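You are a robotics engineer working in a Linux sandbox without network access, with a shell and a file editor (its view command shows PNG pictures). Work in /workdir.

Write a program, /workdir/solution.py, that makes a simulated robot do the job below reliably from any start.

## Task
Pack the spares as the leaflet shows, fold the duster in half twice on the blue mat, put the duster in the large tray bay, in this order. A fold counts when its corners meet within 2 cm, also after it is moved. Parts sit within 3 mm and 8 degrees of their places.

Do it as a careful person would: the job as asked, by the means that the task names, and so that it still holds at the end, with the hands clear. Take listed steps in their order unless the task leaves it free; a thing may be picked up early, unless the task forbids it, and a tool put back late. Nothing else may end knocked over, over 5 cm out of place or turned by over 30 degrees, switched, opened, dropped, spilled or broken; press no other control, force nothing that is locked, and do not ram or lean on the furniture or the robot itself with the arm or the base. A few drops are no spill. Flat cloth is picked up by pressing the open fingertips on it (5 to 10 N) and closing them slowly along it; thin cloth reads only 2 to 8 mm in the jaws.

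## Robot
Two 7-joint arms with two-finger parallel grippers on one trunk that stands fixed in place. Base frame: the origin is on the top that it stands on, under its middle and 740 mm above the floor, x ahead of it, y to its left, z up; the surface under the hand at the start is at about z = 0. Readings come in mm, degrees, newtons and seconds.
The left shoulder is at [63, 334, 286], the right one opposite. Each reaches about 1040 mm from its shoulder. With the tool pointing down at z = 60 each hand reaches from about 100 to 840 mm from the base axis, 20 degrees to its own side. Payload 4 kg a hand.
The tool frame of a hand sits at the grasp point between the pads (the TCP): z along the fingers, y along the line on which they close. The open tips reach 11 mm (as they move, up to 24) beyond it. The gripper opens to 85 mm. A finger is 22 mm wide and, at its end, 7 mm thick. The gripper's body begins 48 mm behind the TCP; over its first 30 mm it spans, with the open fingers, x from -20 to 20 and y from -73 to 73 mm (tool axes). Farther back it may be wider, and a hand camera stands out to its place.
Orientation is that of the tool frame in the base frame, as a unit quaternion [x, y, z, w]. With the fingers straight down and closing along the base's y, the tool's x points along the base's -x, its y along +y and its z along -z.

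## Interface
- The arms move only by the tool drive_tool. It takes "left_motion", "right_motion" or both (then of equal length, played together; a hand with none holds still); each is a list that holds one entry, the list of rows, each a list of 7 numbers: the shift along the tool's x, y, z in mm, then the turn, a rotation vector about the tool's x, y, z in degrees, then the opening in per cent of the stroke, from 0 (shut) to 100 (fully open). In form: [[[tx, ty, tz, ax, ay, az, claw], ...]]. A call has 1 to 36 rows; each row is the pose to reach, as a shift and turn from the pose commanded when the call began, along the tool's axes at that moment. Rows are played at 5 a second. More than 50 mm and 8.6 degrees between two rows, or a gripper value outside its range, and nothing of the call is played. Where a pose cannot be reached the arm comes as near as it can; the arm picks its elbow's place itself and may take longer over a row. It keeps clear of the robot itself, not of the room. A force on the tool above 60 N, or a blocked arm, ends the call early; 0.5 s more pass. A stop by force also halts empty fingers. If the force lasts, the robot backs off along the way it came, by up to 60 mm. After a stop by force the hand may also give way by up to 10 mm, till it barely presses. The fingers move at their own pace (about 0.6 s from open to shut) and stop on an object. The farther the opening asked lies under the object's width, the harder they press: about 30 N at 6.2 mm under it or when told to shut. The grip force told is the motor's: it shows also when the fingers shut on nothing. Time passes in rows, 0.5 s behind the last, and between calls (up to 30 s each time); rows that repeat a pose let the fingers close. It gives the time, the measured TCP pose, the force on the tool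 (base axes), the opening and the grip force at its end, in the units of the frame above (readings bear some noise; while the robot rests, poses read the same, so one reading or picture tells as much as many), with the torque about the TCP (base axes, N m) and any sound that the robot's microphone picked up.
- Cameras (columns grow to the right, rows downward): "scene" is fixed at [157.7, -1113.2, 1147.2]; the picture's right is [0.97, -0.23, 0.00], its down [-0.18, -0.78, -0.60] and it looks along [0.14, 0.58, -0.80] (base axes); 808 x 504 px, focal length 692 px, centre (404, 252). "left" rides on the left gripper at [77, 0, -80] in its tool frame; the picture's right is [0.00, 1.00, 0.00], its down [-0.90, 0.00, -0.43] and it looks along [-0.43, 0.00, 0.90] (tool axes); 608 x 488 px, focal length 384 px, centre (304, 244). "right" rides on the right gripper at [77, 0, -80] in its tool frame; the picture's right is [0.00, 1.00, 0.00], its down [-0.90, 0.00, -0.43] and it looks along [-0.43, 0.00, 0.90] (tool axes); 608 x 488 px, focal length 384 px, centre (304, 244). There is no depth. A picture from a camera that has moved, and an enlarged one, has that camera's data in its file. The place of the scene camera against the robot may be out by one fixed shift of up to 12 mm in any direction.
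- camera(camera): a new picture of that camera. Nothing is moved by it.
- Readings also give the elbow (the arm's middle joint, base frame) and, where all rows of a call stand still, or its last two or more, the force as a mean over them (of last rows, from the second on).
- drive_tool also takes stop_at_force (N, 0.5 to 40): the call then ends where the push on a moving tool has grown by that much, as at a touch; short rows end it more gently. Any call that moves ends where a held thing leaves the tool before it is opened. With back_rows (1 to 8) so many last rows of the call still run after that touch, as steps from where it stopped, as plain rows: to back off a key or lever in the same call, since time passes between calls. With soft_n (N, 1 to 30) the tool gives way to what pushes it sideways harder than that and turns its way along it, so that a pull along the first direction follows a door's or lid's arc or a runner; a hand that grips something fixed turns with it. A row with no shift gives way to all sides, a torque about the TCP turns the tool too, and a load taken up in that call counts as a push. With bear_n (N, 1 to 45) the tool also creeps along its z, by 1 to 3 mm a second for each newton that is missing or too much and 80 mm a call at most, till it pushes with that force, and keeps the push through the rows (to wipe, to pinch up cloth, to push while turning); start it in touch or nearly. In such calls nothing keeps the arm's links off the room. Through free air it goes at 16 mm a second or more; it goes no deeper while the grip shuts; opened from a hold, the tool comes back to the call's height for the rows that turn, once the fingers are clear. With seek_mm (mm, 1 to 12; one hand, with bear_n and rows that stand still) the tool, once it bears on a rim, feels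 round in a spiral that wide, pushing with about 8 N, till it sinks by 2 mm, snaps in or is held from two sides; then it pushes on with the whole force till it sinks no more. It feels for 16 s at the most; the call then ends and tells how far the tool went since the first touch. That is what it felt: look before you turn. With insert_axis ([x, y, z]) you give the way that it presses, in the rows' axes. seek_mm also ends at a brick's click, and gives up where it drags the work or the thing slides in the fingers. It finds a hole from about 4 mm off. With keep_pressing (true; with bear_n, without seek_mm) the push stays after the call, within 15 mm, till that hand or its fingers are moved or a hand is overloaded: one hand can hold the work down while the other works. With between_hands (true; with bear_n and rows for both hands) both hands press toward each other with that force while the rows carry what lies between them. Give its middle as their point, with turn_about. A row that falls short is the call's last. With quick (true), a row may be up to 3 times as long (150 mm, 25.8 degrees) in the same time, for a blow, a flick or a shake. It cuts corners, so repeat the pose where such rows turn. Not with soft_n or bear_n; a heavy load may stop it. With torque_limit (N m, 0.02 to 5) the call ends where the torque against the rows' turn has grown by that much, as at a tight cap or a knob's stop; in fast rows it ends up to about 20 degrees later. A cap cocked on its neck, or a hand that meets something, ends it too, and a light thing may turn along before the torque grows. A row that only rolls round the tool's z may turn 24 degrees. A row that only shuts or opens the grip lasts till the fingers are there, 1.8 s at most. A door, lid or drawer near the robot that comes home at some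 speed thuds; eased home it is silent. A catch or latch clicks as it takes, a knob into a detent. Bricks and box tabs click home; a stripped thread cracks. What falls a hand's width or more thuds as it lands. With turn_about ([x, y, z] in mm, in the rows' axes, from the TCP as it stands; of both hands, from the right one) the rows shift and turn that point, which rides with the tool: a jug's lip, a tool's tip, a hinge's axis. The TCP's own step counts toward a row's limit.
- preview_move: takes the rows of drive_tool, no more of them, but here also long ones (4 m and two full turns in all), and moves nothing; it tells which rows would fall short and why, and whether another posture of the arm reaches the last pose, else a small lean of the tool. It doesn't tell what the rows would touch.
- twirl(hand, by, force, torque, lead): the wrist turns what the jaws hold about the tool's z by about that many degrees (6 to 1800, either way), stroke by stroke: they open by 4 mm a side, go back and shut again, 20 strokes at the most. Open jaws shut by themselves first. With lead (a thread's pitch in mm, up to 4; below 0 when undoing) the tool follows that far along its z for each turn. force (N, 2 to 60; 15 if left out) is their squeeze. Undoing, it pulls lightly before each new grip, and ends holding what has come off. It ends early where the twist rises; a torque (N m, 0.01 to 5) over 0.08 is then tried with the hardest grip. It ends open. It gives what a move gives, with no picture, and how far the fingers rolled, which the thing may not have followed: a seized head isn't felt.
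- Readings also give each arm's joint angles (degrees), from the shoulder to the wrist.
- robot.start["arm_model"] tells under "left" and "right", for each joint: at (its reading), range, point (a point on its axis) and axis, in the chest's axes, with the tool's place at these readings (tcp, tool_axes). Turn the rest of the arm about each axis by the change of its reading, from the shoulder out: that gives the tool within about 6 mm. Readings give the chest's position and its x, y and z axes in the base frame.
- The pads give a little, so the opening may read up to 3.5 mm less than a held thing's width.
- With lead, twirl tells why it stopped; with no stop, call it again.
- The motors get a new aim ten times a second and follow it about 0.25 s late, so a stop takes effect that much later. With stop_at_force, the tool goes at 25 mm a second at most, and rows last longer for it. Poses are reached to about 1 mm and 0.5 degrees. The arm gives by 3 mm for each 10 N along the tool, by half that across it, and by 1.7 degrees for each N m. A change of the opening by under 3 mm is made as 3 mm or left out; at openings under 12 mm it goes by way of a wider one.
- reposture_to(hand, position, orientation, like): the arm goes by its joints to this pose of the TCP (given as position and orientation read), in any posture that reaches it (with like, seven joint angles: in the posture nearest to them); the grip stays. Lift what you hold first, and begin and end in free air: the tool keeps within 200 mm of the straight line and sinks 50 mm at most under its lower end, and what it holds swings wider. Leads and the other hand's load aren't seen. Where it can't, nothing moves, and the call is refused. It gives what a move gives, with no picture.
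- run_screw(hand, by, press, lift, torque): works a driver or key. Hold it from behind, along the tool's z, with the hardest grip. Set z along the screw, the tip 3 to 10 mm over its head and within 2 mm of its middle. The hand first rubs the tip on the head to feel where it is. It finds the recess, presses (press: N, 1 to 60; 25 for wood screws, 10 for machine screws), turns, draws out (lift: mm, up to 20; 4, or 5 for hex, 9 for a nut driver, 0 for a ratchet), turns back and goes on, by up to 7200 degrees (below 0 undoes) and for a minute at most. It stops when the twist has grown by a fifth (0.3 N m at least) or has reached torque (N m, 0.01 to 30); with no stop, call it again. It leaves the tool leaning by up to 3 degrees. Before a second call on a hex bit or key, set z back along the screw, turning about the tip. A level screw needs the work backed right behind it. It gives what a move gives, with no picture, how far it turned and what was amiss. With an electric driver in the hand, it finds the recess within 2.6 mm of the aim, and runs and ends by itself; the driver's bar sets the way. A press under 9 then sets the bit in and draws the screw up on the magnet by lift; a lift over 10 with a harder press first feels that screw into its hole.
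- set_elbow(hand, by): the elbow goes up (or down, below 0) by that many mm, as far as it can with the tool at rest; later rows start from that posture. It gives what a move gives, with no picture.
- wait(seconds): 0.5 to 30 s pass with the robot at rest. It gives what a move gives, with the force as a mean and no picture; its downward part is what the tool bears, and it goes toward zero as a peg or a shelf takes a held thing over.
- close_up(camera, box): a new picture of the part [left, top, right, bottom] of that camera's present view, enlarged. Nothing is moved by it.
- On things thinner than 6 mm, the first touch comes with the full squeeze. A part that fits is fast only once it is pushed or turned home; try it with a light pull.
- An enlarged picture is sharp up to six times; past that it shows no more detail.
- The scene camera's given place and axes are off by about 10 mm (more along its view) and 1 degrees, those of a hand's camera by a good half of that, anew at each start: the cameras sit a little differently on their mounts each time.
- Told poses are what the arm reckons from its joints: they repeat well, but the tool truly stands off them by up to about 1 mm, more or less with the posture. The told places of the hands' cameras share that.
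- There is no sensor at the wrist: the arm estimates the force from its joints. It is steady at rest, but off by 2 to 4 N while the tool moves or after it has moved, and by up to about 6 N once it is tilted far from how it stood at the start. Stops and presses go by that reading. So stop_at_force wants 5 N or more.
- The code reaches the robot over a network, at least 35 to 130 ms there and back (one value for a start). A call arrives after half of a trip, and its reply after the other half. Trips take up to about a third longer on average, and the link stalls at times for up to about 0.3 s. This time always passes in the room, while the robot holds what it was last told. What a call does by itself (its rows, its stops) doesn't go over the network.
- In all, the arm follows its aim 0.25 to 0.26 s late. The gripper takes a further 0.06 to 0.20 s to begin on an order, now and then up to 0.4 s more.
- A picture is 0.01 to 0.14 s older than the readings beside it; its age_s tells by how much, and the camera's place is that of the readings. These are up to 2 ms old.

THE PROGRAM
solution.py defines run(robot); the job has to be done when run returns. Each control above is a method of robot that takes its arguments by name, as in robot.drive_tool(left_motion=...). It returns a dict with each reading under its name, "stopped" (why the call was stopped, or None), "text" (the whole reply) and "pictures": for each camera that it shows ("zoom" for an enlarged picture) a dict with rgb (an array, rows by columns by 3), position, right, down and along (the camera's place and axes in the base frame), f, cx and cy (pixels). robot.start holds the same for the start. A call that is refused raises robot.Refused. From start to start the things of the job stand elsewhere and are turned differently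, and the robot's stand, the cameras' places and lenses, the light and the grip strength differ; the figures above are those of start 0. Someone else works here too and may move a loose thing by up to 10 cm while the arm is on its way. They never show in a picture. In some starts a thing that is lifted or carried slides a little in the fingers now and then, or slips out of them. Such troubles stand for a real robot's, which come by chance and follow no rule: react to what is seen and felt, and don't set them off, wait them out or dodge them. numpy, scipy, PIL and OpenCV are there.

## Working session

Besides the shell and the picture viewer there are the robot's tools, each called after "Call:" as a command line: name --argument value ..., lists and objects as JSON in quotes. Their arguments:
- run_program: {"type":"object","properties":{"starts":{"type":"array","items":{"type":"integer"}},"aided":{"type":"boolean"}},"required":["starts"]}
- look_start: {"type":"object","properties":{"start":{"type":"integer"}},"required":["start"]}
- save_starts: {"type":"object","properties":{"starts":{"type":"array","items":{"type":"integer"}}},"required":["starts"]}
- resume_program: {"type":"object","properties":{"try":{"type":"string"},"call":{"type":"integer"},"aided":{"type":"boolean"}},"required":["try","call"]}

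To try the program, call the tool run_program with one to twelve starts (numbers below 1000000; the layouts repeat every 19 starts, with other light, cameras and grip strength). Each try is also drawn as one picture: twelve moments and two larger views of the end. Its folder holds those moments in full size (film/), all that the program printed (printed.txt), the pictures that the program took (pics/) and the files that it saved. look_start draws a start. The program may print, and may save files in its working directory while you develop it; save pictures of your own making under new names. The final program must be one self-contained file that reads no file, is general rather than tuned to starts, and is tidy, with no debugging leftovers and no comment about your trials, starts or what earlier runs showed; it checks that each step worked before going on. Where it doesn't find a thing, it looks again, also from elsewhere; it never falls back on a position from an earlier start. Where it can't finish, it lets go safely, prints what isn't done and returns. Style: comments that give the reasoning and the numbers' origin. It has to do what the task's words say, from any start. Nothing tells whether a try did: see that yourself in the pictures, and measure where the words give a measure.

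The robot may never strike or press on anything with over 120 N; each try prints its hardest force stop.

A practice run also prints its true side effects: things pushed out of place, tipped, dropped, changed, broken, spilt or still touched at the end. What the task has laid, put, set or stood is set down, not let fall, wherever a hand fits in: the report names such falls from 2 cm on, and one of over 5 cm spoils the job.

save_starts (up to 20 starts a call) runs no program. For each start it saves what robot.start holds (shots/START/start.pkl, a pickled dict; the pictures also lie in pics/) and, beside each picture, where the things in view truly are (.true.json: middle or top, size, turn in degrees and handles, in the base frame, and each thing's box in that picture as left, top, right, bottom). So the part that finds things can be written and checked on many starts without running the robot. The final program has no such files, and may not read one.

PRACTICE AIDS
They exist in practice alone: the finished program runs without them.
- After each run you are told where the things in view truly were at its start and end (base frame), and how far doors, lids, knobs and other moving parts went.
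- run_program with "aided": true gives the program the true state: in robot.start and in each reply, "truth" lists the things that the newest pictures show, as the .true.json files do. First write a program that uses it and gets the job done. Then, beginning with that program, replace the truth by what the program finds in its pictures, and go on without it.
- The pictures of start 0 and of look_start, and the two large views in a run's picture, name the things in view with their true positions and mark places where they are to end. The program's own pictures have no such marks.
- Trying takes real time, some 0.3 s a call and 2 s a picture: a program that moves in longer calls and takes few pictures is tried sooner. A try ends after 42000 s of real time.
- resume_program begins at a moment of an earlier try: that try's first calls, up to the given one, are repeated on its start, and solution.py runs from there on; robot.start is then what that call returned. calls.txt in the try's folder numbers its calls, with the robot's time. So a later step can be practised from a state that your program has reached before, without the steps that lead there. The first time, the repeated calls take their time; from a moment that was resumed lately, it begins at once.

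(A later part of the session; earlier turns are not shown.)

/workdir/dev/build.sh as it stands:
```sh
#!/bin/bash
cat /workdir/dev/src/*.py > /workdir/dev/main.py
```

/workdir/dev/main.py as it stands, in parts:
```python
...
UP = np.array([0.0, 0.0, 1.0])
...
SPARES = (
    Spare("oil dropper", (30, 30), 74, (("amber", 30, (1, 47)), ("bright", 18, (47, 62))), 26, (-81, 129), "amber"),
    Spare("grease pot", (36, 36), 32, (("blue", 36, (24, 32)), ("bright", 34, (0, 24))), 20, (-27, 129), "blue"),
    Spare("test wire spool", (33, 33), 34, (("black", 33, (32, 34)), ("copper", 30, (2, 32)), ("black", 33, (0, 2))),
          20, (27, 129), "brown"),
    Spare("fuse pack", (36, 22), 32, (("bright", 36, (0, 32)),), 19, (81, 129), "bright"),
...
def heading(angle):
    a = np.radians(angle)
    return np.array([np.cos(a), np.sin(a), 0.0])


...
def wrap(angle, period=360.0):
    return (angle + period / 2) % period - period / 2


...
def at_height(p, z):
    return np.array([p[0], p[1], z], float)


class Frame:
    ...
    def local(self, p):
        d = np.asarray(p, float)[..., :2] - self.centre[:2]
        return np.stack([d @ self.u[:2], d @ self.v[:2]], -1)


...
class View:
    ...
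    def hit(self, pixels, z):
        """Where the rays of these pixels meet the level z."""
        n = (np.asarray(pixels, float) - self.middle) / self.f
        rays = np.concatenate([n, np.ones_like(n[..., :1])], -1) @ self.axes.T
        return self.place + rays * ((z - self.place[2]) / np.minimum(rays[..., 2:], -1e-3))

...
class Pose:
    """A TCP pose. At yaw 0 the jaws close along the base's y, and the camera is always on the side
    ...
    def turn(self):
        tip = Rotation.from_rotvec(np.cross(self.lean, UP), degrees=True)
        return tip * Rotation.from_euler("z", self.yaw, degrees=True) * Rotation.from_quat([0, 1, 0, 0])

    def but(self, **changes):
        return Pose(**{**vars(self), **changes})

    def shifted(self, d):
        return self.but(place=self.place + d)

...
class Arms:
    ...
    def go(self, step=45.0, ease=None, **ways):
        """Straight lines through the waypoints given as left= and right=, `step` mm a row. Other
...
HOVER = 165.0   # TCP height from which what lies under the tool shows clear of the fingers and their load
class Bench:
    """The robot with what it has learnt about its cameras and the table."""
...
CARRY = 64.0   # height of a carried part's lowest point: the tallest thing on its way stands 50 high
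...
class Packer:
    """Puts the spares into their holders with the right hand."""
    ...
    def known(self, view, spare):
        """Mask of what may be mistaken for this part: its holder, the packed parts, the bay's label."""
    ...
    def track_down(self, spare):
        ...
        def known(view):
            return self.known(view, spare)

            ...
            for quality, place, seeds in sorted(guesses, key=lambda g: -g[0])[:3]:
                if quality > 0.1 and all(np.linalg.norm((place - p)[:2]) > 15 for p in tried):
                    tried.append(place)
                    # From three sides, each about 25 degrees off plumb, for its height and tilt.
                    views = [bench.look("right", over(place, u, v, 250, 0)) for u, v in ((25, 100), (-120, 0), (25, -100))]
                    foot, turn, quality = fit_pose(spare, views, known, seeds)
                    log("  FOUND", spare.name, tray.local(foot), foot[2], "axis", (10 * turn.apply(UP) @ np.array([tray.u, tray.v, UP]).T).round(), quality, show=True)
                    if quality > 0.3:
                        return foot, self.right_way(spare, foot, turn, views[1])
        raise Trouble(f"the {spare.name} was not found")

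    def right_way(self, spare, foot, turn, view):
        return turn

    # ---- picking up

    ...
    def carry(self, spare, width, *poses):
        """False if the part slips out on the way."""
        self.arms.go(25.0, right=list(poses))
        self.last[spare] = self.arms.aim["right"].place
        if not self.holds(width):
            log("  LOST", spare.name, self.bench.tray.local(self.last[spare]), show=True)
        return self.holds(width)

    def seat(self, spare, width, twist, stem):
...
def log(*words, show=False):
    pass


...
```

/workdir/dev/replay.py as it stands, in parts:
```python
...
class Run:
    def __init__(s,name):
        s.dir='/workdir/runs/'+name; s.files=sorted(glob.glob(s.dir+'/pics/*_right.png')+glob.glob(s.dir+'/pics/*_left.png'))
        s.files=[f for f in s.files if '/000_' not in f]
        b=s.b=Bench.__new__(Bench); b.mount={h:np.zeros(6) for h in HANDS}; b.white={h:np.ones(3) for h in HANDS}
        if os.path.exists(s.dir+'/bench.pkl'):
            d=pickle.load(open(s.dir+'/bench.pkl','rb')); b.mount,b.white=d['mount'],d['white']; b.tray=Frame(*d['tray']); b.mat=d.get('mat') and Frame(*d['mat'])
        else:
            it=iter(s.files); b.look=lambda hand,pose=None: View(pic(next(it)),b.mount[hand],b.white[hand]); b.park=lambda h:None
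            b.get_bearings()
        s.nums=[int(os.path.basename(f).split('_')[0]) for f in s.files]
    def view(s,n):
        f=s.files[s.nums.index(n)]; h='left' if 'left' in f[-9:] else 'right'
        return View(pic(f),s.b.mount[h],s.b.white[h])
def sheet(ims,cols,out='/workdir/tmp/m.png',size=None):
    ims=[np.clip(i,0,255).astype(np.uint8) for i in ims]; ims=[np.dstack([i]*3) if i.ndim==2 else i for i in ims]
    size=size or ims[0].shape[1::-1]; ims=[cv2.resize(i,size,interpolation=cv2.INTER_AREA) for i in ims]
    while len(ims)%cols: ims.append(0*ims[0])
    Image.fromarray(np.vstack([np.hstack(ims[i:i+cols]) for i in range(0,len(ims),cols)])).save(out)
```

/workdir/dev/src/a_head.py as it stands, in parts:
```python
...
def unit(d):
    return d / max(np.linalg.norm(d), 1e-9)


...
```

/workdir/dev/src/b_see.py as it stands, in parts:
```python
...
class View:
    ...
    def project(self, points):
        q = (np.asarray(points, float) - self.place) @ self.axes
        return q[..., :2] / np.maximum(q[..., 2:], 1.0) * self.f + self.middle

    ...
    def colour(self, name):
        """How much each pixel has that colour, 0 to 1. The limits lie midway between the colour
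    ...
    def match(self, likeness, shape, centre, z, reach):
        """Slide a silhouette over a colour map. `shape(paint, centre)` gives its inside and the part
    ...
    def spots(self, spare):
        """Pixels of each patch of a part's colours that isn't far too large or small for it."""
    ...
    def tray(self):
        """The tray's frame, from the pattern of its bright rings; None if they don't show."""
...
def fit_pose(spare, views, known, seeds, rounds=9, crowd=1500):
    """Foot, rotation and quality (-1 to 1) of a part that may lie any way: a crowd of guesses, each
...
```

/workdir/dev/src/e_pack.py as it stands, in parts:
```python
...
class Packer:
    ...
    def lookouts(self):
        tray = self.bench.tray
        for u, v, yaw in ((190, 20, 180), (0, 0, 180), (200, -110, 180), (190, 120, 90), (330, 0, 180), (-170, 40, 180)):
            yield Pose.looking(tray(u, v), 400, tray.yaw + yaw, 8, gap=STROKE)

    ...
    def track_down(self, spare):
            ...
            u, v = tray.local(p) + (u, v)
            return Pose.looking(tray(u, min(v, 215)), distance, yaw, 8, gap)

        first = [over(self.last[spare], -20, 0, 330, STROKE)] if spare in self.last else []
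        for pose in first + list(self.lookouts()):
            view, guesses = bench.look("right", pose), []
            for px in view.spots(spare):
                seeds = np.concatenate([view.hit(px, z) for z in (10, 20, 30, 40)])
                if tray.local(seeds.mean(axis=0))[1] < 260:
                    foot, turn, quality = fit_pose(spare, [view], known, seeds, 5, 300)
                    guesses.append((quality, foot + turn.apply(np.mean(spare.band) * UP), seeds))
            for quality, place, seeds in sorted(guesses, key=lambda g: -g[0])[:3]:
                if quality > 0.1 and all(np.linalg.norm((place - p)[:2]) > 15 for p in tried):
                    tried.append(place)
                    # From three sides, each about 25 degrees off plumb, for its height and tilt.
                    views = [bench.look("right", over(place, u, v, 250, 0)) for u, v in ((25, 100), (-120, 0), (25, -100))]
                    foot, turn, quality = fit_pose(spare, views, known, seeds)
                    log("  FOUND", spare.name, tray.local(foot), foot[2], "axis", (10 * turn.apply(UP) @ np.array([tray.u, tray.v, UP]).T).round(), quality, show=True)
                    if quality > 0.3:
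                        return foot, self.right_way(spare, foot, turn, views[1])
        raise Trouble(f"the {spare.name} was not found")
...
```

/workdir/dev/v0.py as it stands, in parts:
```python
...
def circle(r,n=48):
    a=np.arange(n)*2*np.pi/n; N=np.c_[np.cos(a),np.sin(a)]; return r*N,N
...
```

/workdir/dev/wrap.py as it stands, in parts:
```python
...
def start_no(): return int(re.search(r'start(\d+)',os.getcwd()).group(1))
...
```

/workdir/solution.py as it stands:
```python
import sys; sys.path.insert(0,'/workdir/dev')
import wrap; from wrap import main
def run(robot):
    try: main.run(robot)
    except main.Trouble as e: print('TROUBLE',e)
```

```bash
cd /workdir; python - <<'E'
p='dev/src/e_pack.py'; s=open(p).read()
s=s.replace("return foot, self.right_way(spare, foot, turn, views[1])","return foot, turn").replace('''    def right_way(self, spare, foot, turn, view):
        return turn

''','')
open(p,'w').write(s)
E
bash dev/build.sh
cat > dev/droptest.py <<'E'
import sys; sys.path.insert(0,'/workdir/dev')
import wrap, numpy as np; from wrap import main
from main import *
def run(robot):
    wrap.QUIET=True; rng=np.random.default_rng(wrap.start_no()+7); done=set(); seat=Packer.seat
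    def drop(s,spare,width,twist,stem):
        if spare in done: return seat(s,spare,width,twist,stem)
        done.add(spare); a,t=s.arms,s.bench.tray; p=a.aim['right']; high=stem+CARRY
        k=rng.random(); u,v=(rng.uniform(-60,90),rng.uniform(20,100)) if k<.45 else (rng.uniform(-60,120),rng.uniform(-80,10)) if k<.85 else t.local(p.place)-(25,0)
        e=Pose(t(u,v,high),t.yaw+180,rng.uniform(0,35)*heading(rng.uniform(0,360)))
        if s.carry(spare,width,p.but(place=at_height(p.place,high)),e.shifted(30*t.u)):
            a.go(25.,right=[e,e.shifted(-30*t.u).but(gap=width+25)]); s.bench.robot.wait(seconds=1)
            a.go(right=Pose(at_height(e.place,HOVER),e.yaw))
        s.last[spare]=e.place; main.log('  DROP',spare.name,u,v); return False
    Packer.seat=drop
    try: main.run(robot)
    except Trouble as e: print('TROUBLE',e)
    out=''
    for l in wrap.LOG:
        w=l.split()[0]
        out+={'DROP':'|'+l.split()[1][:3]+':','FOUND':'f','LAY':'L','TIP':'T','LOST':'!','NOT':'n','MOVED':'m','MISSED':'x','blocked':'b','seek':'s','TRAY?':'?','TRAY':'t','down':'.'}.get(w,'')
    print(out)
E
echo "import sys; sys.path.insert(0,'/workdir/dev')
from droptest import run" > solution.py
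```

```text
(no output)
```

Call:
run_program --starts '[2,3,4]'

```text
start 2: the program crashed; ended at 0 s after 0 calls; force stops 0; side effects: none; picture: runs/038_start2/film.png
truly, at the start (base frame, mm): spares tray middle [389.0, -438.0, 12.0], turned -45.0 degrees; red wire nozzle middle [576.0, -645.0, 23.0], turned -29.0 degrees; yellow wire nozzle middle [417.0, -675.0, 23.0], turned -8.0 degrees; green wire nozzle middle [534.0, -682.0, 23.0], turned -29.0 degrees; spare sensor middle [573.0, -487.0, 23.0], turned -34.0 degrees; oil dropper middle [662.0, -529.0, 37.0], turned -29.0 degrees; grease pot middle [477.0, -666.0, 16.0], turned -54.0 degrees; test wire spool middle [530.0, -533.0, 17.0], turned -51.0 degrees; fuse pack middle [505.0, -614.0, 16.0], turned -10.0 degrees; duster middle [184.0, -192.0, 23.0], its own corners [[86.0, -217.0, 16.0], [173.0, -241.0, 5.0], [193.0, -240.0, 18.0], [220.0, -118.0, 4.0]], 24% lying open; large tray bay top [344.0, -483.0, 4.0], turned -45.0 degrees; leaflet middle [563.0, -163.0, 133.0], turned -52.0 degrees
truly, at the end (base frame, mm): spares tray middle [389.0, -438.0, 12.0], turned -45.0 degrees; red wire nozzle middle [576.0, -645.0, 23.0], turned -29.0 degrees; yellow wire nozzle middle [417.0, -675.0, 23.0], turned -8.0 degrees; green wire nozzle middle [534.0, -682.0, 23.0], turned -29.0 degrees; spare sensor middle [573.0, -487.0, 23.0], turned -34.0 degrees; oil dropper middle [662.0, -529.0, 37.0], turned -29.0 degrees; grease pot middle [477.0, -666.0, 16.0], turned -54.0 degrees; test wire spool middle [530.0, -533.0, 17.0], turned -51.0 degrees; fuse pack middle [505.0, -614.0, 16.0], turned -10.0 degrees; duster middle [184.0, -192.0, 23.0], its own corners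 [[86.0, -217.0, 16.0], [173.0, -241.0, 5.0], [193.0, -240.0, 18.0], [220.0, -118.0, 4.0]], 24% lying open; large tray bay top [344.0, -483.0, 4.0], turned -45.0 degrees; leaflet middle [563.0, -163.0, 133.0], turned -52.0 degrees
Traceback (most recent call last):
  File "/workdir/dev/droptest.py", line 5, in run
    wrap.QUIET=True; rng=np.random.default_rng(wrap.start_no()+7); done=set(); seat=Packer.seat
                                               ^^^^^^^^^^^^^
AttributeError: 'function' object has no attribute 'start_no'

start 3: the program crashed; ended at 0 s after 0 calls; force stops 0; side effects: none; picture: runs/038_start3/film.png
truly, at the start (base frame, mm): spares tray middle [389.0, -438.0, 12.0], turned -45.0 degrees; red wire nozzle middle [581.0, -627.0, 23.0], turned -62.0 degrees; yellow wire nozzle middle [387.0, -651.0, 23.0], turned -61.0 degrees; green wire nozzle middle [572.0, -583.0, 23.0], turned -32.0 degrees; spare sensor middle [640.0, -463.0, 23.0], turned -20.0 degrees; oil dropper middle [648.0, -558.0, 37.0], turned -32.0 degrees; grease pot middle [454.0, -704.0, 16.0], turned -15.0 degrees; test wire spool middle [543.0, -535.0, 17.0], turned -78.0 degrees; fuse pack middle [472.0, -638.0, 16.0], turned -56.0 degrees; duster middle [184.0, -192.0, 23.0], its own corners [[86.0, -217.0, 16.0], [173.0, -241.0, 5.0], [193.0, -240.0, 18.0], [220.0, -118.0, 4.0]], 24% lying open; blue mat top [159.0, -201.0, 3.0], turned -45.0 degrees; large tray bay top [344.0, -483.0, 4.0], turned -45.0 degrees; leaflet middle [614.0, -139.0, 133.0], turned -54.0 degrees
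truly, at the end (base frame, mm): spares tray middle [389.0, -438.0, 12.0], turned -45.0 degrees; red wire nozzle middle [581.0, -627.0, 23.0], turned -62.0 degrees; yellow wire nozzle middle [387.0, -651.0, 23.0], turned -61.0 degrees; green wire nozzle middle [572.0, -583.0, 23.0], turned -32.0 degrees; spare sensor middle [640.0, -463.0, 23.0], turned -20.0 degrees; oil dropper middle [648.0, -558.0, 37.0], turned -32.0 degrees; grease pot middle [454.0, -704.0, 16.0], turned -15.0 degrees; test wire spool middle [543.0, -535.0, 17.0], turned -78.0 degrees; fuse pack middle [472.0, -638.0, 16.0], turned -56.0 degrees; duster middle [184.0, -192.0, 23.0], its own corners [[86.0, -217.0, 16.0], [173.0, -241.0, 5.0], [193.0, -240.0, 18.0], [220.0, -118.0, 4.0]], 24% lying open; blue mat top [159.0, -201.0, 3.0], turned -45.0 degrees; large tray bay top [344.0, -483.0, 4.0], turned -45.0 degrees; leaflet middle [614.0, -139.0, 133.0], turned -54.0 degrees
Traceback (most recent call last):
  File "/workdir/dev/droptest.py", line 5, in run
    wrap.QUIET=True; rng=np.random.default_rng(wrap.start_no()+7); done=set(); seat=Packer.seat
                                               ^^^^^^^^^^^^^
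AttributeError: 'function' object has no attribute 'start_no'

start 4: the program crashed; ended at 0 s after 0 calls; force stops 0; side effects: none; picture: runs/038_start4/film.png
truly, at the start (base frame, mm): spares tray middle [354.0, -403.0, 12.0], turned -45.0 degrees; red wire nozzle middle [575.0, -557.0, 23.0], turned -39.0 degrees; yellow wire nozzle middle [421.0, -592.0, 23.0], turned -28.0 degrees; green wire nozzle middle [384.0, -618.0, 23.0], turned -31.0 degrees; spare sensor middle [600.0, -439.0, 23.0], turned -41.0 degrees; oil dropper middle [596.0, -509.0, 37.0], turned -61.0 degrees; grease pot middle [436.0, -653.0, 16.0], turned -18.0 degrees; test wire spool middle [504.0, -490.0, 17.0], turned -46.0 degrees; fuse pack middle [447.0, -523.0, 16.0], turned -40.0 degrees; duster middle [148.0, -157.0, 23.0], its own corners [[51.0, -182.0, 16.0], [137.0, -205.0, 5.0], [158.0, -205.0, 18.0], [185.0, -83.0, 4.0]], 24% lying open; blue mat top [124.0, -166.0, 3.0], turned -45.0 degrees; large tray bay top [309.0, -448.0, 4.0], turned -45.0 degrees; leaflet middle [580.0, -166.0, 133.0], turned -54.0 degrees
truly, at the end (base frame, mm): spares tray middle [354.0, -403.0, 12.0], turned -45.0 degrees; red wire nozzle middle [575.0, -557.0, 23.0], turned -39.0 degrees; yellow wire nozzle middle [421.0, -592.0, 23.0], turned -28.0 degrees; green wire nozzle middle [384.0, -618.0, 23.0], turned -31.0 degrees; spare sensor middle [600.0, -439.0, 23.0], turned -41.0 degrees; oil dropper middle [596.0, -509.0, 37.0], turned -61.0 degrees; grease pot middle [436.0, -653.0, 16.0], turned -18.0 degrees; test wire spool middle [504.0, -490.0, 17.0], turned -46.0 degrees; fuse pack middle [447.0, -523.0, 16.0], turned -40.0 degrees; duster middle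 [148.0, -157.0, 23.0], its own corners [[51.0, -182.0, 16.0], [137.0, -205.0, 5.0], [158.0, -205.0, 18.0], [185.0, -83.0, 4.0]], 24% lying open; blue mat top [124.0, -166.0, 3.0], turned -45.0 degrees; large tray bay top [309.0, -448.0, 4.0], turned -45.0 degrees; leaflet middle [580.0, -166.0, 133.0], turned -54.0 degrees
Traceback (most recent call last):
  File "/workdir/dev/droptest.py", line 5, in run
    wrap.QUIET=True; rng=np.random.default_rng(wrap.start_no()+7); done=set(); seat=Packer.seat
                                               ^^^^^^^^^^^^^
AttributeError: 'function' object has no attribute 'start_no'
```

```bash
cd /workdir; mv dev/wrap.py dev/dv.py; sed -i 's/import wrap, numpy as np; from wrap import main/import dv, numpy as np; from dv import main/; s/wrap\.QUIET/dv.QUIET/; s/wrap\.start_no/dv.start_no/; s/wrap\.LOG/dv.LOG/' dev/droptest.py; python -m pyflakes dev/main.py 2>&1 | head
```

```text
python3.13: No module named pyflakes
```

Call:
run_program --starts '[3]'

```text
start 3: the program ran to its end; ended at 471 s after 341 calls; force stops 0; side effects: none; picture: runs/039_start3/film.png
truly, at the start (base frame, mm): spares tray middle [389.0, -438.0, 12.0], turned -45.0 degrees; red wire nozzle middle [581.0, -627.0, 23.0], turned -62.0 degrees; yellow wire nozzle middle [387.0, -651.0, 23.0], turned -61.0 degrees; green wire nozzle middle [572.0, -583.0, 23.0], turned -32.0 degrees; spare sensor middle [640.0, -463.0, 23.0], turned -20.0 degrees; oil dropper middle [648.0, -558.0, 37.0], turned -32.0 degrees; grease pot middle [454.0, -704.0, 16.0], turned -15.0 degrees; test wire spool middle [543.0, -535.0, 17.0], turned -78.0 degrees; fuse pack middle [472.0, -638.0, 16.0], turned -56.0 degrees; duster middle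 [184.0, -192.0, 23.0], its own corners [[86.0, -217.0, 16.0], [173.0, -241.0, 5.0], [193.0, -240.0, 18.0], [220.0, -118.0, 4.0]], 24% lying open; blue mat top [159.0, -201.0, 3.0], turned -45.0 degrees; large tray bay top [344.0, -483.0, 4.0], turned -45.0 degrees; leaflet middle [614.0, -139.0, 133.0], turned -54.0 degrees
truly, at the end (base frame, mm): spares tray middle [388.0, -438.0, 12.0], turned -45.0 degrees; red wire nozzle middle [581.0, -627.0, 23.0], turned -62.0 degrees; yellow wire nozzle middle [387.0, -651.0, 23.0], turned -61.0 degrees; green wire nozzle middle [572.0, -583.0, 23.0], turned -32.0 degrees; spare sensor middle [640.0, -463.0, 23.0], turned -20.0 degrees; oil dropper middle [422.0, -288.0, 41.0], turned -51.0 degrees; grease pot middle [461.0, -326.0, 20.0], turned 135.0 degrees; test wire spool middle [313.0, -523.0, 21.0], turned -45.0 degrees; fuse pack middle [472.0, -638.0, 16.0], turned -56.0 degrees; duster middle [183.0, -189.0, 15.0], its own corners [[76.0, -208.0, 14.0], [171.0, -242.0, 6.0], [203.0, -241.0, 7.0], [220.0, -118.0, 4.0]], 26% lying open; blue mat top [159.0, -201.0, 3.0], turned -45.0 degrees; large tray bay top [344.0, -482.0, 4.0], turned -45.0 degrees
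TROUBLE the tray was not found
|oil:nf.|gre:nf.|tes:nfLnfLnfLnfLbnfLnfLbnfLbnfLnfLnfLb?
```

```bash
cd /workdir; grep -A60 "DROP test" runs/039_start3/log.txt | grep -v "refit\|NOT\|in seat" | cut -c1-120| head -34; grep FOUND runs/039_start3/log.txt | head -2; tail -4 runs/039_start3/log.txt
cat > dev/ov.py <<'E'
# ov.py run call.. : refit the inspection that ended at that call and draw it
import sys,time; sys.path.insert(0,'/workdir/dev')
from replay import *
class A:
    def jaws(s,**k): pass
Bench.arms=A(); ims=[]
for arg in sys.argv[1:]:
    name,*calls=arg.split(':'); r=Run(name); L=open(r.dir+'/log.txt').read().split('\n'); t=r.b.tray
    for call in calls or [re.match(r'\[(\d+)',l).group(1) for l in L if 'FOUND' in l]:
        l=[l for l in L if l.startswith(f'[{call}]') and 'FOUND' in l][0]
        sp=[s for s in SPARES if s.name in l][0]; p=Packer(r.b); p.packed=list(SPARES[:SPARES.index(sp)])
        k=max(i for i,n in enumerate(r.nums) if n<=int(call)); views=[r.view(n) for n in r.nums[k-2:k+1]]
        c=views[1].hit(views[1].middle,0)+120*t.u; g=np.random.default_rng(1)
        v=views[1]; px=min(v.spots(sp),key=lambda q:np.linalg.norm(v.hit(q.mean(0),20)-c),default=None)
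        seeds=np.concatenate([v.hit(px,z) for z in (10,20,30,40)]) if px is not None else c+g.uniform(-15,15,(500,3))+25*UP
        t0=time.time(); foot,turn,q=fit_pose(sp,views,lambda v:p.known(v,sp),seeds)
        print(call,sp.name,t.local(foot),round(foot[2],1),(10*turn.apply(UP)@np.array([t.u,t.v,UP]).T).round(),round(q,2),round(time.time()-t0,1))
        P=foot+turn.apply(sp.skin); N=turn.apply(sp.normals)
        for v in views[:2]:
            x,y=v.project(P.mean(0)).astype(int); im=cv2.resize(np.pad(v.rgb,((200,200),(200,200),(0,0)))[y+150:y+250,x+150:x+250],(200,200))
            for q,n,k in zip((v.project(P)-(x-50,y-50))*2,N,sp.paint):
                if n@unit(v.place-foot)>0.1: cv2.circle(im,tuple(q.astype(int).tolist()),1,((255,0,255),(0,255,255),(255,0,255))[k],-1)
            cv2.putText(im,call,(2,12),0,.45,(0,0,0)); ims.append(im)
sheet(ims,min(8,len(ims)))
E
python dev/ov.py 039_start3:$(grep FOUND runs/039_start3/log.txt | head -4 | sed 's/\[\([0-9]*\)\].*/\1/' | paste -sd:)
```

```text
[126]   DROP test wire spool 83.54 86.03
[138]   FOUND test wire spool [53.7 77.7] 16.97 axis [-7.  8.  0.] 0.58
[138]   LAY test wire spool 0.35 [40.5 92.8] 21.5 86.51 30.72 44.72
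[143]   width 32.5 23
[146]   set down -4.02
[161]   FOUND test wire spool [-282.6   57.2] 16.34 axis [8. 6. 1.] 0.58
[161]   LAY test wire spool 3 [-266.3   68.7] 13.99 170.69 30.68 44.68
[167]   width 23.2 0.7
[181]   FOUND test wire spool [-273.8   31.9] 16.19 axis [10.  2. -0.] 0.4
[181]   LAY test wire spool 2.5 [-254.3   36.3] 11.63 128.73 30.7 51.36
[187]   width 24 0.5
[201]   FOUND test wire spool [-341.1  -18.8] 7.9 axis [-3. -5.  8.] 0.43
[201]   LAY test wire spool 2.5 [-345.   -25.8] 15.53 171.71 32.64 53.31
[206]   blocked 5.61
[208]   width 27.5 0.3
[222]   FOUND test wire spool [-338.7  -16.5] 16.76 axis [ 7. -7. -0.] 0.53
[222]   LAY test wire spool 2.5 [-328.3  -25.8] 12.12 73.73 30.93 51.59
[226]   width 24 0.4
[240]   FOUND test wire spool [-374.1   -5.5] 17.79 axis [ 7. -7.  0.] 0.57
[240]   LAY test wire spool 2.5 [-365.1  -16.4] 13.8 107 30.76 51.43
[245]   blocked 2.2
[247]   width 23.5 0.4
[261]   FOUND test wire spool [-588.3   20.3] 5.95 axis [1. 3. 9.] 0.78
[261]   LAY test wire spool 2.38 [-585.9   25.4] 15.88 45.53 34.69 48.69
[266]   blocked 111.98
[268]   width 29.5 0
[282]   FOUND test wire spool [-361.4   -2.6] 13.92 axis [-6.  7.  3.] 0.61
[282]   LAY test wire spool 2.5 [-374.6   11.2] 15.27 107.68 30.52 51.18
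[286]   width 22.8 0
[300]   FOUND test wire spool [-360.3   -2.2] 14.55 axis [-7.  7.  2.] 0.57
[300]   LAY test wire spool 2.38 [-370.5    8.4] 13.66 89.23 30.8 44.8
[306]   width 24 1.2
[43]   FOUND oil dropper [243.5  98.1] -0.99 axis [ 0.  0. 10.] 0.54
[89]   FOUND grease pot [  6.3 -15. ] 2.46 axis [-0. -0. 10.] 0.48
[327]   width 28.5 0
[331]   in seat oil dropper [0. 0.] None 0
[331]   in seat grease pot [0. 0.] 0 0
[331]   TRAY? test wire spool
43 oil dropper [-23.5  77.2] 61.6 [ -1.  -3. -10.] -0.18 0.7
89 grease pot [ 240.1 -147.8] 6.1 [-3.  1.  9.] 0.44 0.7Traceback (most recent call last):
  File "/workdir/dev/ov.py", line 20, in <module>
    x,y=v.project(P.mean(0)).astype(int); im=cv2.resize(np.pad(v.rgb,((200,200),(200,200),(0,0)))[y+150:y+250,x+150:x+250],(200,200))
                                             ~~~~~~~~~~^^^^^^^^^^^^^^^^^^^^^^^^^^^^^^^^^^^^^^^^^^^^^^^^^^^^^^^^^^^^^^^^^^^^^^^^^^^^^^
cv2.error: OpenCV(4.12.0) /io/opencv/modules/imgproc/src/resize.cpp:4208: error: (-215:Assertion failed) !ssize.empty() in function 'resize'
```

View /workdir/tmp/m.png

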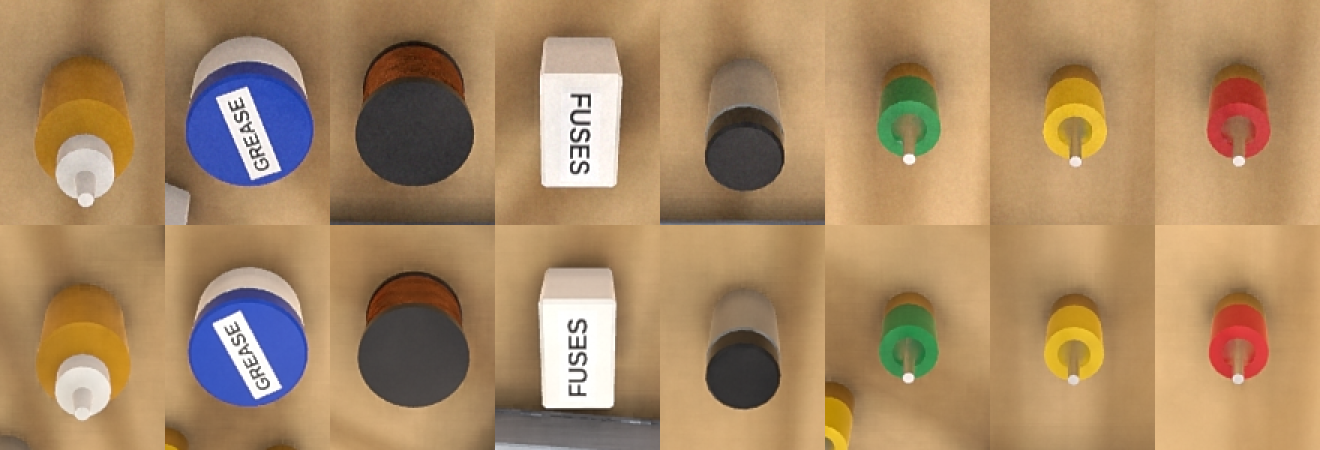

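```bash
cd /workdir; cat > tmp/b.py <<'E'
import sys,time; sys.path.insert(0,'/workdir/dev')
from replay import *
r=Run('039_start3'); print([n for n in r.nums if 120<n<165]); t=r.b.tray; sp=SPARES[2]; p=Packer.__new__(Packer); p.bench=r.b; p.packed=list(SPARES[:2])
ims=[]
for n in [n for n in r.nums if 130<n<158][1:]:
    v=r.view(n); 
    if n>150:
      for px in v.spots(sp):
        seeds=np.concatenate([v.hit(px,z) for z in (10,20,30,40)]); f,tu,q=fit_pose(sp,[v],lambda v:p.known(v,sp),seeds,5,300); print(n,t.local(f).round(),len(px),round(q,2))
    ims+=[v.rgb,255*np.dstack([v.colour('copper'),p.known(v,sp)*.3,v.colour('black')])]
sheet(ims[2:4]+ims[-2:],4,size=(400,320))
E
python tmp/b.py
```

```text
[122, 132, 134, 136, 139, 151, 153, 155, 158, 160, 162]
151 [86. 71.] 1192 0.32
151 [171. 127.] 418 0.0
151 [ 34. 103.] 1971 0.45
151 [ 32. 102.] 358 0.62
151 [ 38. 108.] 2023 0.41
151 [55. 77.] 754 0.6
151 [54. 79.] 426 0.48
151 [ 34. 106.] 194 0.52
151 [-110.  158.] 339 -0.43
151 [-250.   49.] 1320 0.3
151 [-209.   80.] 618 0.32
151 [-267.  -24.] 192 0.42
151 [-216.   67.] 97 0.32
153 [89. 72.] 1184 0.2
153 [164. 106.] 429 0.0
153 [ 34. 104.] 1973 0.38
153 [ 32. 103.] 360 0.64
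153 [ 33. 105.] 2030 0.45
153 [53. 75.] 765 0.63
153 [57. 97.] 190 0.39
153 [59. 81.] 418 0.51
153 [-78. 156.] 343 -0.3
153 [-241.   56.] 1354 0.41
153 [-206.   82.] 609 0.38
153 [-179.    8.] 183 0.7
153 [-234.   73.] 92 0.36
155 [204. 169.] 734 -0.02
155 [ 31. 101.] 557 0.38
155 [ 33. 108.] 191 0.51
155 [54. 79.] 979 0.56
155 [53. 77.] 271 0.53
155 [ 59. 379.] 114 0.0
155 [ 44. 108.] 205 0.31
155 [54. 78.] 188 0.34
155 [-133.  152.] 184 -0.11
155 [-90.  49.] 223 -0.41
155 [-135.  109.] 156 -0.13
155 [-160.   83.] 208 -0.01
155 [-178.   -5.] 119 0.0
```

View /workdir/tmp/m.png

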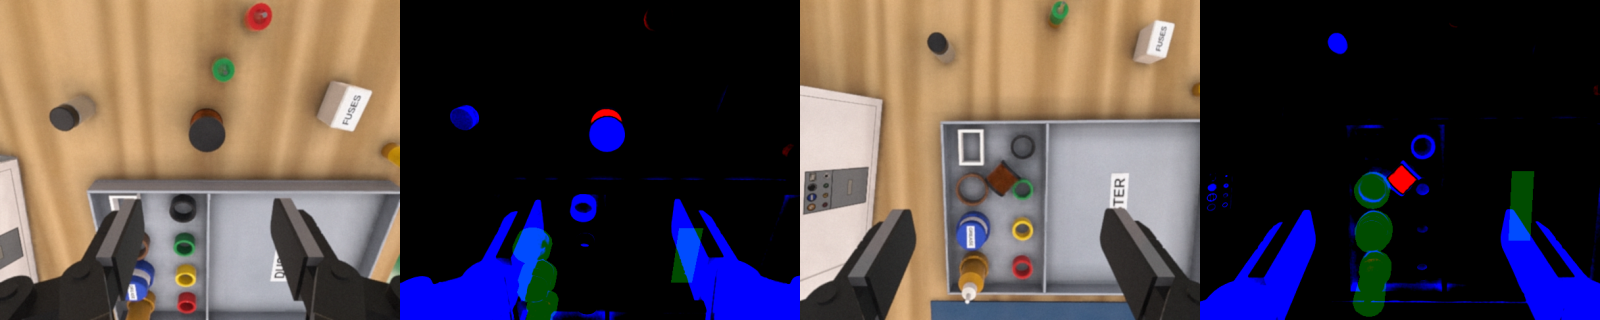

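```bash
cd /workdir; python - <<'E'
p='dev/replay.py'; s=open(p).read()
s=s.replace("        s.nums=[int(os.path.basename(f).split('_')[0]) for f in s.files]","""        s.nums=[int(l.split()[0]) for l in open(s.dir+'/calls.txt') if 'camera' in l or 'close_up' in l][-len(s.files):]""")
s=s.replace("s.files=sorted(glob.glob(s.dir+'/pics/*_right.png')+glob.glob(s.dir+'/pics/*_left.png'))","s.files=sorted(glob.glob(s.dir+'/pics/*.png'),key=lambda f:int(os.path.basename(f).split('_')[0]))")
open(p,'w').write(s)
E
cat > tmp/b.py <<'E'
import sys,time; sys.path.insert(0,'/workdir/dev')
from replay import *
r=Run('039_start3'); print([n for n in r.nums if 130<n<165],len(r.nums),len(r.files)); t=r.b.tray; sp=SPARES[2]; p=Packer.__new__(Packer); p.bench=r.b; p.packed=list(SPARES[:2])
ims=[]
for n in [n for n in r.nums if 146<n<158][2:4]:
    v=r.view(n); 
    for px in v.spots(sp):
        seeds=np.concatenate([v.hit(px,z) for z in (10,20,30,40)]); f,tu,q=fit_pose(sp,[v],lambda v:p.known(v,sp),seeds,5,300)
        if q>.1: print(n,t.local(f).round(),len(px),round(q,2))
    ims+=[v.rgb,255*np.dstack([v.colour('copper'),p.known(v,sp)*.3,v.colour('black')])]
sheet(ims,4,size=(400,320))
E
python tmp/b.py
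```

```text
[132, 134, 136, 138, 151, 153, 155, 157, 159, 161] 104 104
155 [83. 67.] 1068 0.29
155 [   9. -130.] 128 0.55
155 [  9. -97.] 125 0.48
155 [ 11. -97.] 993 0.53
155 [-198.   53.] 554 0.63
157 [-293.   79.] 6139 0.76
157 [-333.  -14.] 719 0.58
157 [-289.  125.] 385 0.74
157 [-337.   13.] 4264 0.68
157 [-328.   33.] 1468 0.69
```

View /workdir/tmp/m.png

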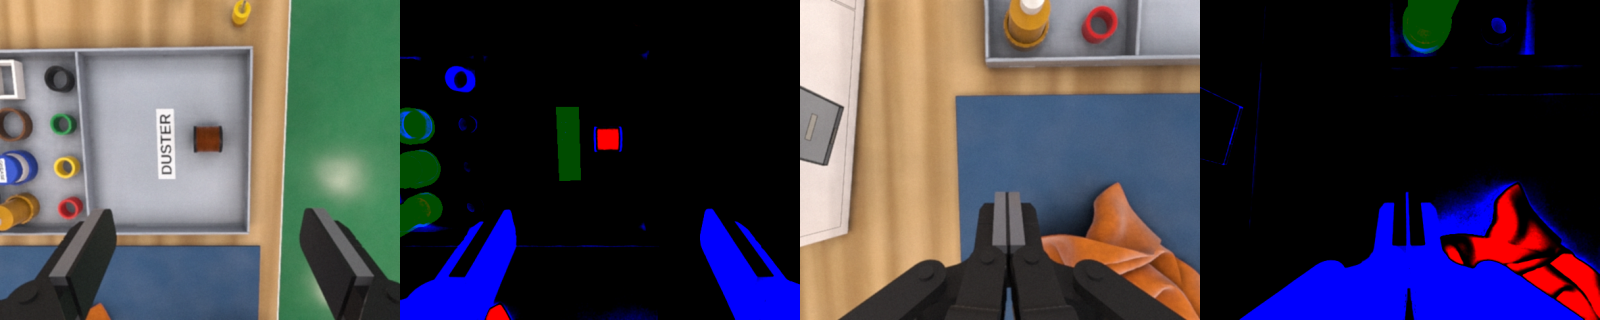

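```bash
cd /workdir; python - <<'E'
p='dev/src/e_pack.py'; s=open(p).read()
s=s.replace('''                if tray.local(seeds.mean(axis=0))[1] < 260:
                    foot, turn, quality = fit_pose(spare, [view], known, seeds, 5, 300)
                    guesses.append((quality, foot + turn.apply(np.mean(spare.band) * UP), seeds))
            for quality, place, seeds in sorted(guesses, key=lambda g: -g[0])[:3]:
                if quality > 0.1 and all(''','''                u, v = tray.local(seeds.mean(axis=0))
                if u > -160 and v < 260:   # not the duster, nor the leaflet's drawings
                    foot, turn, quality = fit_pose(spare, [view], known, seeds, 5, 300)
                    place = foot + turn.apply(np.mean(spare.band) * UP)
                    if quality > 0.1:
                        guesses.append((quality - np.hypot(*(place - self.last.get(spare, place))[:2]) / 600, place, seeds))
            for _, place, seeds in sorted(guesses, key=lambda g: -g[0])[:3]:
                if all(''')
s=s.replace("(330, 0, 180), (-170, 40, 180))","(330, 0, 180), (-60, 90, 180))")
open(p,'w').write(s)
p='dev/ov.py'; s=open(p).read()
s=s.replace("c=views[1].hit(views[1].middle,0)+120*t.u; g=np.random.default_rng(1)","m=re.search(r'\\[ *([-.\\d]+) +([-.\\d]+) *\\]',l[l.index('FOUND'):]); c=t(float(m.group(1)),float(m.group(2))); g=np.random.default_rng(1)")
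open(p,'w').write(s)
E
bash dev/build.sh
```

```text
(no output)
```

Call:
run_program --starts '[2,3,4]'

```text
start 2: the program ran to its end; ended at 154 s after 103 calls; force stops 0; side effects: none; picture: runs/040_start2/film.png
truly, at the start (base frame, mm): spares tray middle [389.0, -438.0, 12.0], turned -45.0 degrees; red wire nozzle middle [576.0, -645.0, 23.0], turned -29.0 degrees; yellow wire nozzle middle [417.0, -675.0, 23.0], turned -8.0 degrees; green wire nozzle middle [534.0, -682.0, 23.0], turned -29.0 degrees; spare sensor middle [573.0, -487.0, 23.0], turned -34.0 degrees; oil dropper middle [662.0, -529.0, 37.0], turned -29.0 degrees; grease pot middle [477.0, -666.0, 16.0], turned -54.0 degrees; test wire spool middle [530.0, -533.0, 17.0], turned -51.0 degrees; fuse pack middle [505.0, -614.0, 16.0], turned -10.0 degrees; duster middle [184.0, -192.0, 23.0], its own corners [[86.0, -217.0, 16.0], [173.0, -241.0, 5.0], [193.0, -240.0, 18.0], [220.0, -118.0, 4.0]], 24% lying open; large tray bay top [344.0, -483.0, 4.0], turned -45.0 degrees; leaflet middle [563.0, -163.0, 133.0], turned -52.0 degrees
truly, at the end (base frame, mm): spares tray middle [389.0, -438.0, 12.0], turned -45.0 degrees; red wire nozzle middle [576.0, -645.0, 23.0], turned -29.0 degrees; yellow wire nozzle middle [417.0, -675.0, 23.0], turned -8.0 degrees; green wire nozzle middle [534.0, -682.0, 23.0], turned -29.0 degrees; spare sensor middle [573.0, -487.0, 23.0], turned -34.0 degrees; oil dropper middle [370.0, -457.0, 41.0], turned 33.0 degrees; grease pot middle [477.0, -666.0, 16.0], turned -54.0 degrees; test wire spool middle [530.0, -533.0, 17.0], turned -51.0 degrees; fuse pack middle [505.0, -614.0, 16.0], turned -10.0 degrees; duster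 middle [184.0, -192.0, 23.0], its own corners [[86.0, -217.0, 16.0], [173.0, -241.0, 5.0], [193.0, -240.0, 18.0], [220.0, -118.0, 4.0]], 24% lying open; blue mat top [159.0, -202.0, 3.0], turned -45.0 degrees; large tray bay top [344.0, -483.0, 4.0], turned -45.0 degrees; leaflet middle [563.0, -163.0, 133.0], turned -52.0 degrees
TROUBLE the oil dropper was not found
|oil:nfLnfTnf

start 3: the program ran to its end; ended at 996 s after 770 calls; force stops 0; side effects: none; picture: runs/040_start3/film.png
truly, at the start (base frame, mm): spares tray middle [389.0, -438.0, 12.0], turned -45.0 degrees; red wire nozzle middle [581.0, -627.0, 23.0], turned -62.0 degrees; yellow wire nozzle middle [387.0, -651.0, 23.0], turned -61.0 degrees; green wire nozzle middle [572.0, -583.0, 23.0], turned -32.0 degrees; spare sensor middle [640.0, -463.0, 23.0], turned -20.0 degrees; oil dropper middle [648.0, -558.0, 37.0], turned -32.0 degrees; grease pot middle [454.0, -704.0, 16.0], turned -15.0 degrees; test wire spool middle [543.0, -535.0, 17.0], turned -78.0 degrees; fuse pack middle [472.0, -638.0, 16.0], turned -56.0 degrees; duster middle [184.0, -192.0, 23.0], its own corners [[86.0, -217.0, 16.0], [173.0, -241.0, 5.0], [193.0, -240.0, 18.0], [220.0, -118.0, 4.0]], 24% lying open; blue mat top [159.0, -201.0, 3.0], turned -45.0 degrees; large tray bay top [344.0, -483.0, 4.0], turned -45.0 degrees; leaflet middle [614.0, -139.0, 133.0], turned -54.0 degrees
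truly, at the end (base frame, mm): spares tray middle [378.0, -449.0, 12.0], turned -46.0 degrees; red wire nozzle middle [581.0, -627.0, 23.0], turned -62.0 degrees; yellow wire nozzle middle [387.0, -651.0, 23.0], turned -61.0 degrees; green wire nozzle middle [572.0, -583.0, 23.0], turned -32.0 degrees; spare sensor middle [617.0, -472.0, 11.0], turned -99.0 degrees; oil dropper middle [417.0, -300.0, 41.0], turned -47.0 degrees; grease pot middle [453.0, -340.0, 20.0], turned -57.0 degrees; test wire spool middle [492.0, -380.0, 21.0], turned -152.0 degrees; fuse pack middle [528.0, -418.0, 20.0], turned 135.0 degrees; duster middle [184.0, -192.0, 23.0], its own corners [[86.0, -217.0, 16.0], [173.0, -241.0, 5.0], [193.0, -240.0, 18.0], [220.0, -118.0, 4.0]], 24% lying open; blue mat top [159.0, -201.0, 3.0], turned -45.0 degrees; large tray bay top [333.0, -493.0, 4.0], turned -46.0 degrees; leaflet middle [614.0, -139.0, 133.0], turned -54.0 degrees
TROUBLE the spare sensor could not be packed
|oil:nf.|gre:nfLnfLnfTnfLnf.|tes:nfLnfTnfLnf.|fus:nfLnfTnfLnfTnfLnfLnfTnf.sn|spa:nfLnfLbnfLbnfLnfLbnfLbnfLbnfLbnfLnfLbnfLb

start 4: the program ran to its end; ended at 167 s after 113 calls; force stops 0; side effects: none; picture: runs/040_start4/film.png
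truly, at the start (base frame, mm): spares tray middle [354.0, -403.0, 12.0], turned -45.0 degrees; red wire nozzle middle [575.0, -557.0, 23.0], turned -39.0 degrees; yellow wire nozzle middle [421.0, -592.0, 23.0], turned -28.0 degrees; green wire nozzle middle [384.0, -618.0, 23.0], turned -31.0 degrees; spare sensor middle [600.0, -439.0, 23.0], turned -41.0 degrees; oil dropper middle [596.0, -509.0, 37.0], turned -61.0 degrees; grease pot middle [436.0, -653.0, 16.0], turned -18.0 degrees; test wire spool middle [504.0, -490.0, 17.0], turned -46.0 degrees; fuse pack middle [447.0, -523.0, 16.0], turned -40.0 degrees; duster middle [148.0, -157.0, 23.0], its own corners [[51.0, -182.0, 16.0], [137.0, -205.0, 5.0], [158.0, -205.0, 18.0], [185.0, -83.0, 4.0]], 24% lying open; blue mat top [124.0, -166.0, 3.0], turned -45.0 degrees; large tray bay top [309.0, -448.0, 4.0], turned -45.0 degrees; leaflet middle [580.0, -166.0, 133.0], turned -54.0 degrees
truly, at the end (base frame, mm): spares tray middle [353.0, -405.0, 12.0], turned -45.0 degrees; red wire nozzle middle [575.0, -557.0, 23.0], turned -39.0 degrees; yellow wire nozzle middle [421.0, -592.0, 23.0], turned -28.0 degrees; green wire nozzle middle [384.0, -618.0, 23.0], turned -31.0 degrees; spare sensor middle [600.0, -439.0, 23.0], turned -41.0 degrees; oil dropper middle [331.0, -425.0, 41.0], turned -16.0 degrees; grease pot middle [436.0, -653.0, 16.0], turned -18.0 degrees; test wire spool middle [504.0, -490.0, 17.0], turned -46.0 degrees; fuse pack middle [447.0, -523.0, 16.0], turned -40.0 degrees; duster middle [148.0, -157.0, 23.0], its own corners [[51.0, -182.0, 16.0], [137.0, -205.0, 5.0], [158.0, -205.0, 18.0], [185.0, -83.0, 4.0]], 24% lying open; blue mat top [124.0, -166.0, 3.0], turned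 -45.0 degrees; large tray bay top [308.0, -449.0, 4.0], turned -45.0 degrees; leaflet middle [580.0, -166.0, 133.0], turned -54.0 degrees
TROUBLE the oil dropper was not found
|oil:nfLnfTnfff
```

```bash
cd /workdir; for s in 2 4; do grep "FOUND\|TIP\|LAY\|set down\|width\|blocked" runs/040_start$s/log.txt | cut -c1-100; done; grep "FOUND\|TIP\|LAY\|set down\|blocked\|DROP" runs/040_start3/log.txt | sed 's/grease pot\|test wire spool\|fuse pack\|spare sensor//; s/  */ /g' | cut -c1-70 | sed -n '3,62p'
```

```text
[43]   FOUND oil dropper [196.6 122.2] 15.99 axis [ 5. -9. -0.] 0.78
[43]   LAY oil dropper 2.5 [210.   99.9] 11.65 95.89 30.17 50.84
[49]   width 29.5 17.7
[52]   set down 0.07
[67]   FOUND oil dropper [   0.4 -135.1] 26.18 axis [-0. 10. -3.] 0.46
[67]   TIP oil dropper 3 [  -0.2 -110. ] 15.42 226.38 30.69 44.69
[73]   width 29.5 17.5
[76]   set down -1.29
[91]   FOUND oil dropper [ -1.7 -35.7] 5.6 axis [ 1.  2. 10.] -0.03
[41]   FOUND oil dropper [-14.   77.1] 21.2 axis [ 9.  4. -1.] 0.71
[41]   LAY oil dropper 0.32 [ 9.5 87.5] 21.5 158.86 30.58 44.58
[47]   width 29.3 18.6
[50]   set down -3.82
[65]   FOUND oil dropper [  -3.2 -133.7] 16.65 axis [ 1. 10. -0.] 0.45
[65]   TIP oil dropper 3 [  -1.4 -107.8] 11.99 220.77 30.47 44.47
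[71]   width 29.6 18.5
[74]   set down 2.42
[89]   FOUND oil dropper [ -3.5 -39. ] 6.12 axis [ 1.  2. 10.] 0.01
[101]   FOUND oil dropper [14.3 21.9] 90.09 axis [-1.  3. -9.] -0.39
[111]   FOUND oil dropper [200.1 -89. ] 60.53 axis [-3.  2. -9.] -0.24
[75] DROP 16.92 30.87
[87] FOUND [ 49.5 -148.4] 22.43 axis [-7. 7. -1.] 0.53
[87] LAY 2.41 [ 35.8 -134.4] 15.7 71.83 35.83 56.37
[107] FOUND [ 50.5 -149.1] 23.76 axis [-7. 7. -2.] 0.53
[107] LAY 1.88 [ 33.7 -131.7] 15.4 72.59 35.89 56.56
[116] set down -2.65
[131] FOUND [ 2.2 -137.3] 18.08 axis [-0. 10. 1.] 0.5
[131] TIP 3 [ 1.6 -117.3] 15.83 227.92 35.88 49.88
[140] set down 2.26
[155] FOUND [ -4.7 -37.4] 5.77 axis [2. 3. 9.] 0.37
[155] LAY 2.66 [ -1.3 -31.6] 21.5 45.34 39.06 53.06
[174] FOUND [ -6.8 -31.1] 3.02 axis [ 2. 1. 10.] 0.38
[209] DROP 83.54 86.03
[221] FOUND [ 44.7 111.9] 17.33 axis [ 5. -9. -0.] 0.66
[221] LAY 0.12 [54.3 94.4] 21.5 74.87 30.72 44.72
[229] set down -3.41
[244] FOUND [ -0.4 -130.1] 17.95 axis [ 0. 10. -0.] 0.52
[244] TIP 3 [ 0.3 -110.2] 13.21 224.19 30.04 44.04
[252] set down 2.46
[267] FOUND [ 0.1 -29.8] 0.8 axis [ 0. -0. 10.] 0.43
[269] LAY 2.49 [ 3.5 -30.2] 21.5 46.08 33.49 47.49
[278] set down -0.69
[293] FOUND [ 0.3 -109.4] 1.84 axis [ 0. -1. 10.] 0.49
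[330] DROP 88.88 4.01
[342] FOUND [60.4 4.9] 13.56 axis [ 9. -4. -1.] 0.92
[342] LAY -1.29 [72.4 -0.1] 8.56 113.09 36.21 42.21
[351] set down -3.9
[366] FOUND [ 0.4 -98. ] 11.98 axis [ 1. -10. 1.] 0.63
[366] TIP 3 [ 1. -110.9] 9.05 228.84 37.06 51.06
[374] set down 3.46
[390] FOUND [ 2. -30.2] 35.09 axis [ -1. -1. -10.] 0.56
[394] LAY 2.38 [ 2.6 -27.9] 13.82 61.6 38.8 52.8
[403] set down -2.74
[418] FOUND [ -1.5 -122.3] 18.2 axis [2. 9. 3.] 0.39
[418] TIP 3 [ 2. -104.3] 19.25 214.92 36.17 50.17
[427] set down 3.71
[442] FOUND [-12.5 -30.6] 27.08 axis [ 8. 1. -6.] 0.54
[442] LAY 2.38 [ 2.3 -29. ] 13.05 141.91 37.11 51.11
[461] FOUND [ 0.2 -14.1] 12.36 axis [ 1. -10. 0.] 0.67
[461] LAY 2.38 [ 3.2 -37.9] 9.31 53.22 36.17 50.17
[468] set down -2.34
[483] FOUND [ 0.3 -136.3] 12.15 axis [ 0. 10. 0.] 0.62
[483] TIP 3 [ 0.4 -117.3] 8.68 225.73 37.26 51.26
[492] set down 3.58
[508] FOUND [ -1.4 -29.6] 33.16 axis [ -0. 0. -10.] 0.57
[551] DROP 75.98 38.09
[563] FOUND [48. 49.1] 27.95 axis [ 9. -0. -4.] 0.4
[563] LAY -0.27 [59.1 48.7] 25.5 134.03 20.36 34.36
[581] FOUND [-11.1 161.9] 11.27 axis [ 9. -4. -0.] 0.55
[581] LAY -5.47 [ 8.7 152.4] 7.12 110.51 20.78 26.78
[585] blocked 29.96
[601] FOUND [-11.1 162.3] 10.57 axis [ 9. -4. 0.] 0.53
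[601] LAY -6.02 [ 8.6 152.6] 21.5 109.83 20.58 26.58
[606] blocked 2.86
[622] FOUND [ -9.9 160.6] 10.71 axis [10. -3. 0.] 0.52
[622] LAY -5.79 [ 6.5 156.1] 21.5 120.63 20.79 26.79
[642] FOUND [-10.5 162.2] 10.48 axis [ 9. -4. 0.] 0.53
[642] LAY -6.17 [ 9.3 152.7] 21.5 110.35 20.76 26.76
[646] blocked 16.48
[662] FOUND [-12.1 162.7] 9.84 axis [ 9. -4. 1.] 0.55
```

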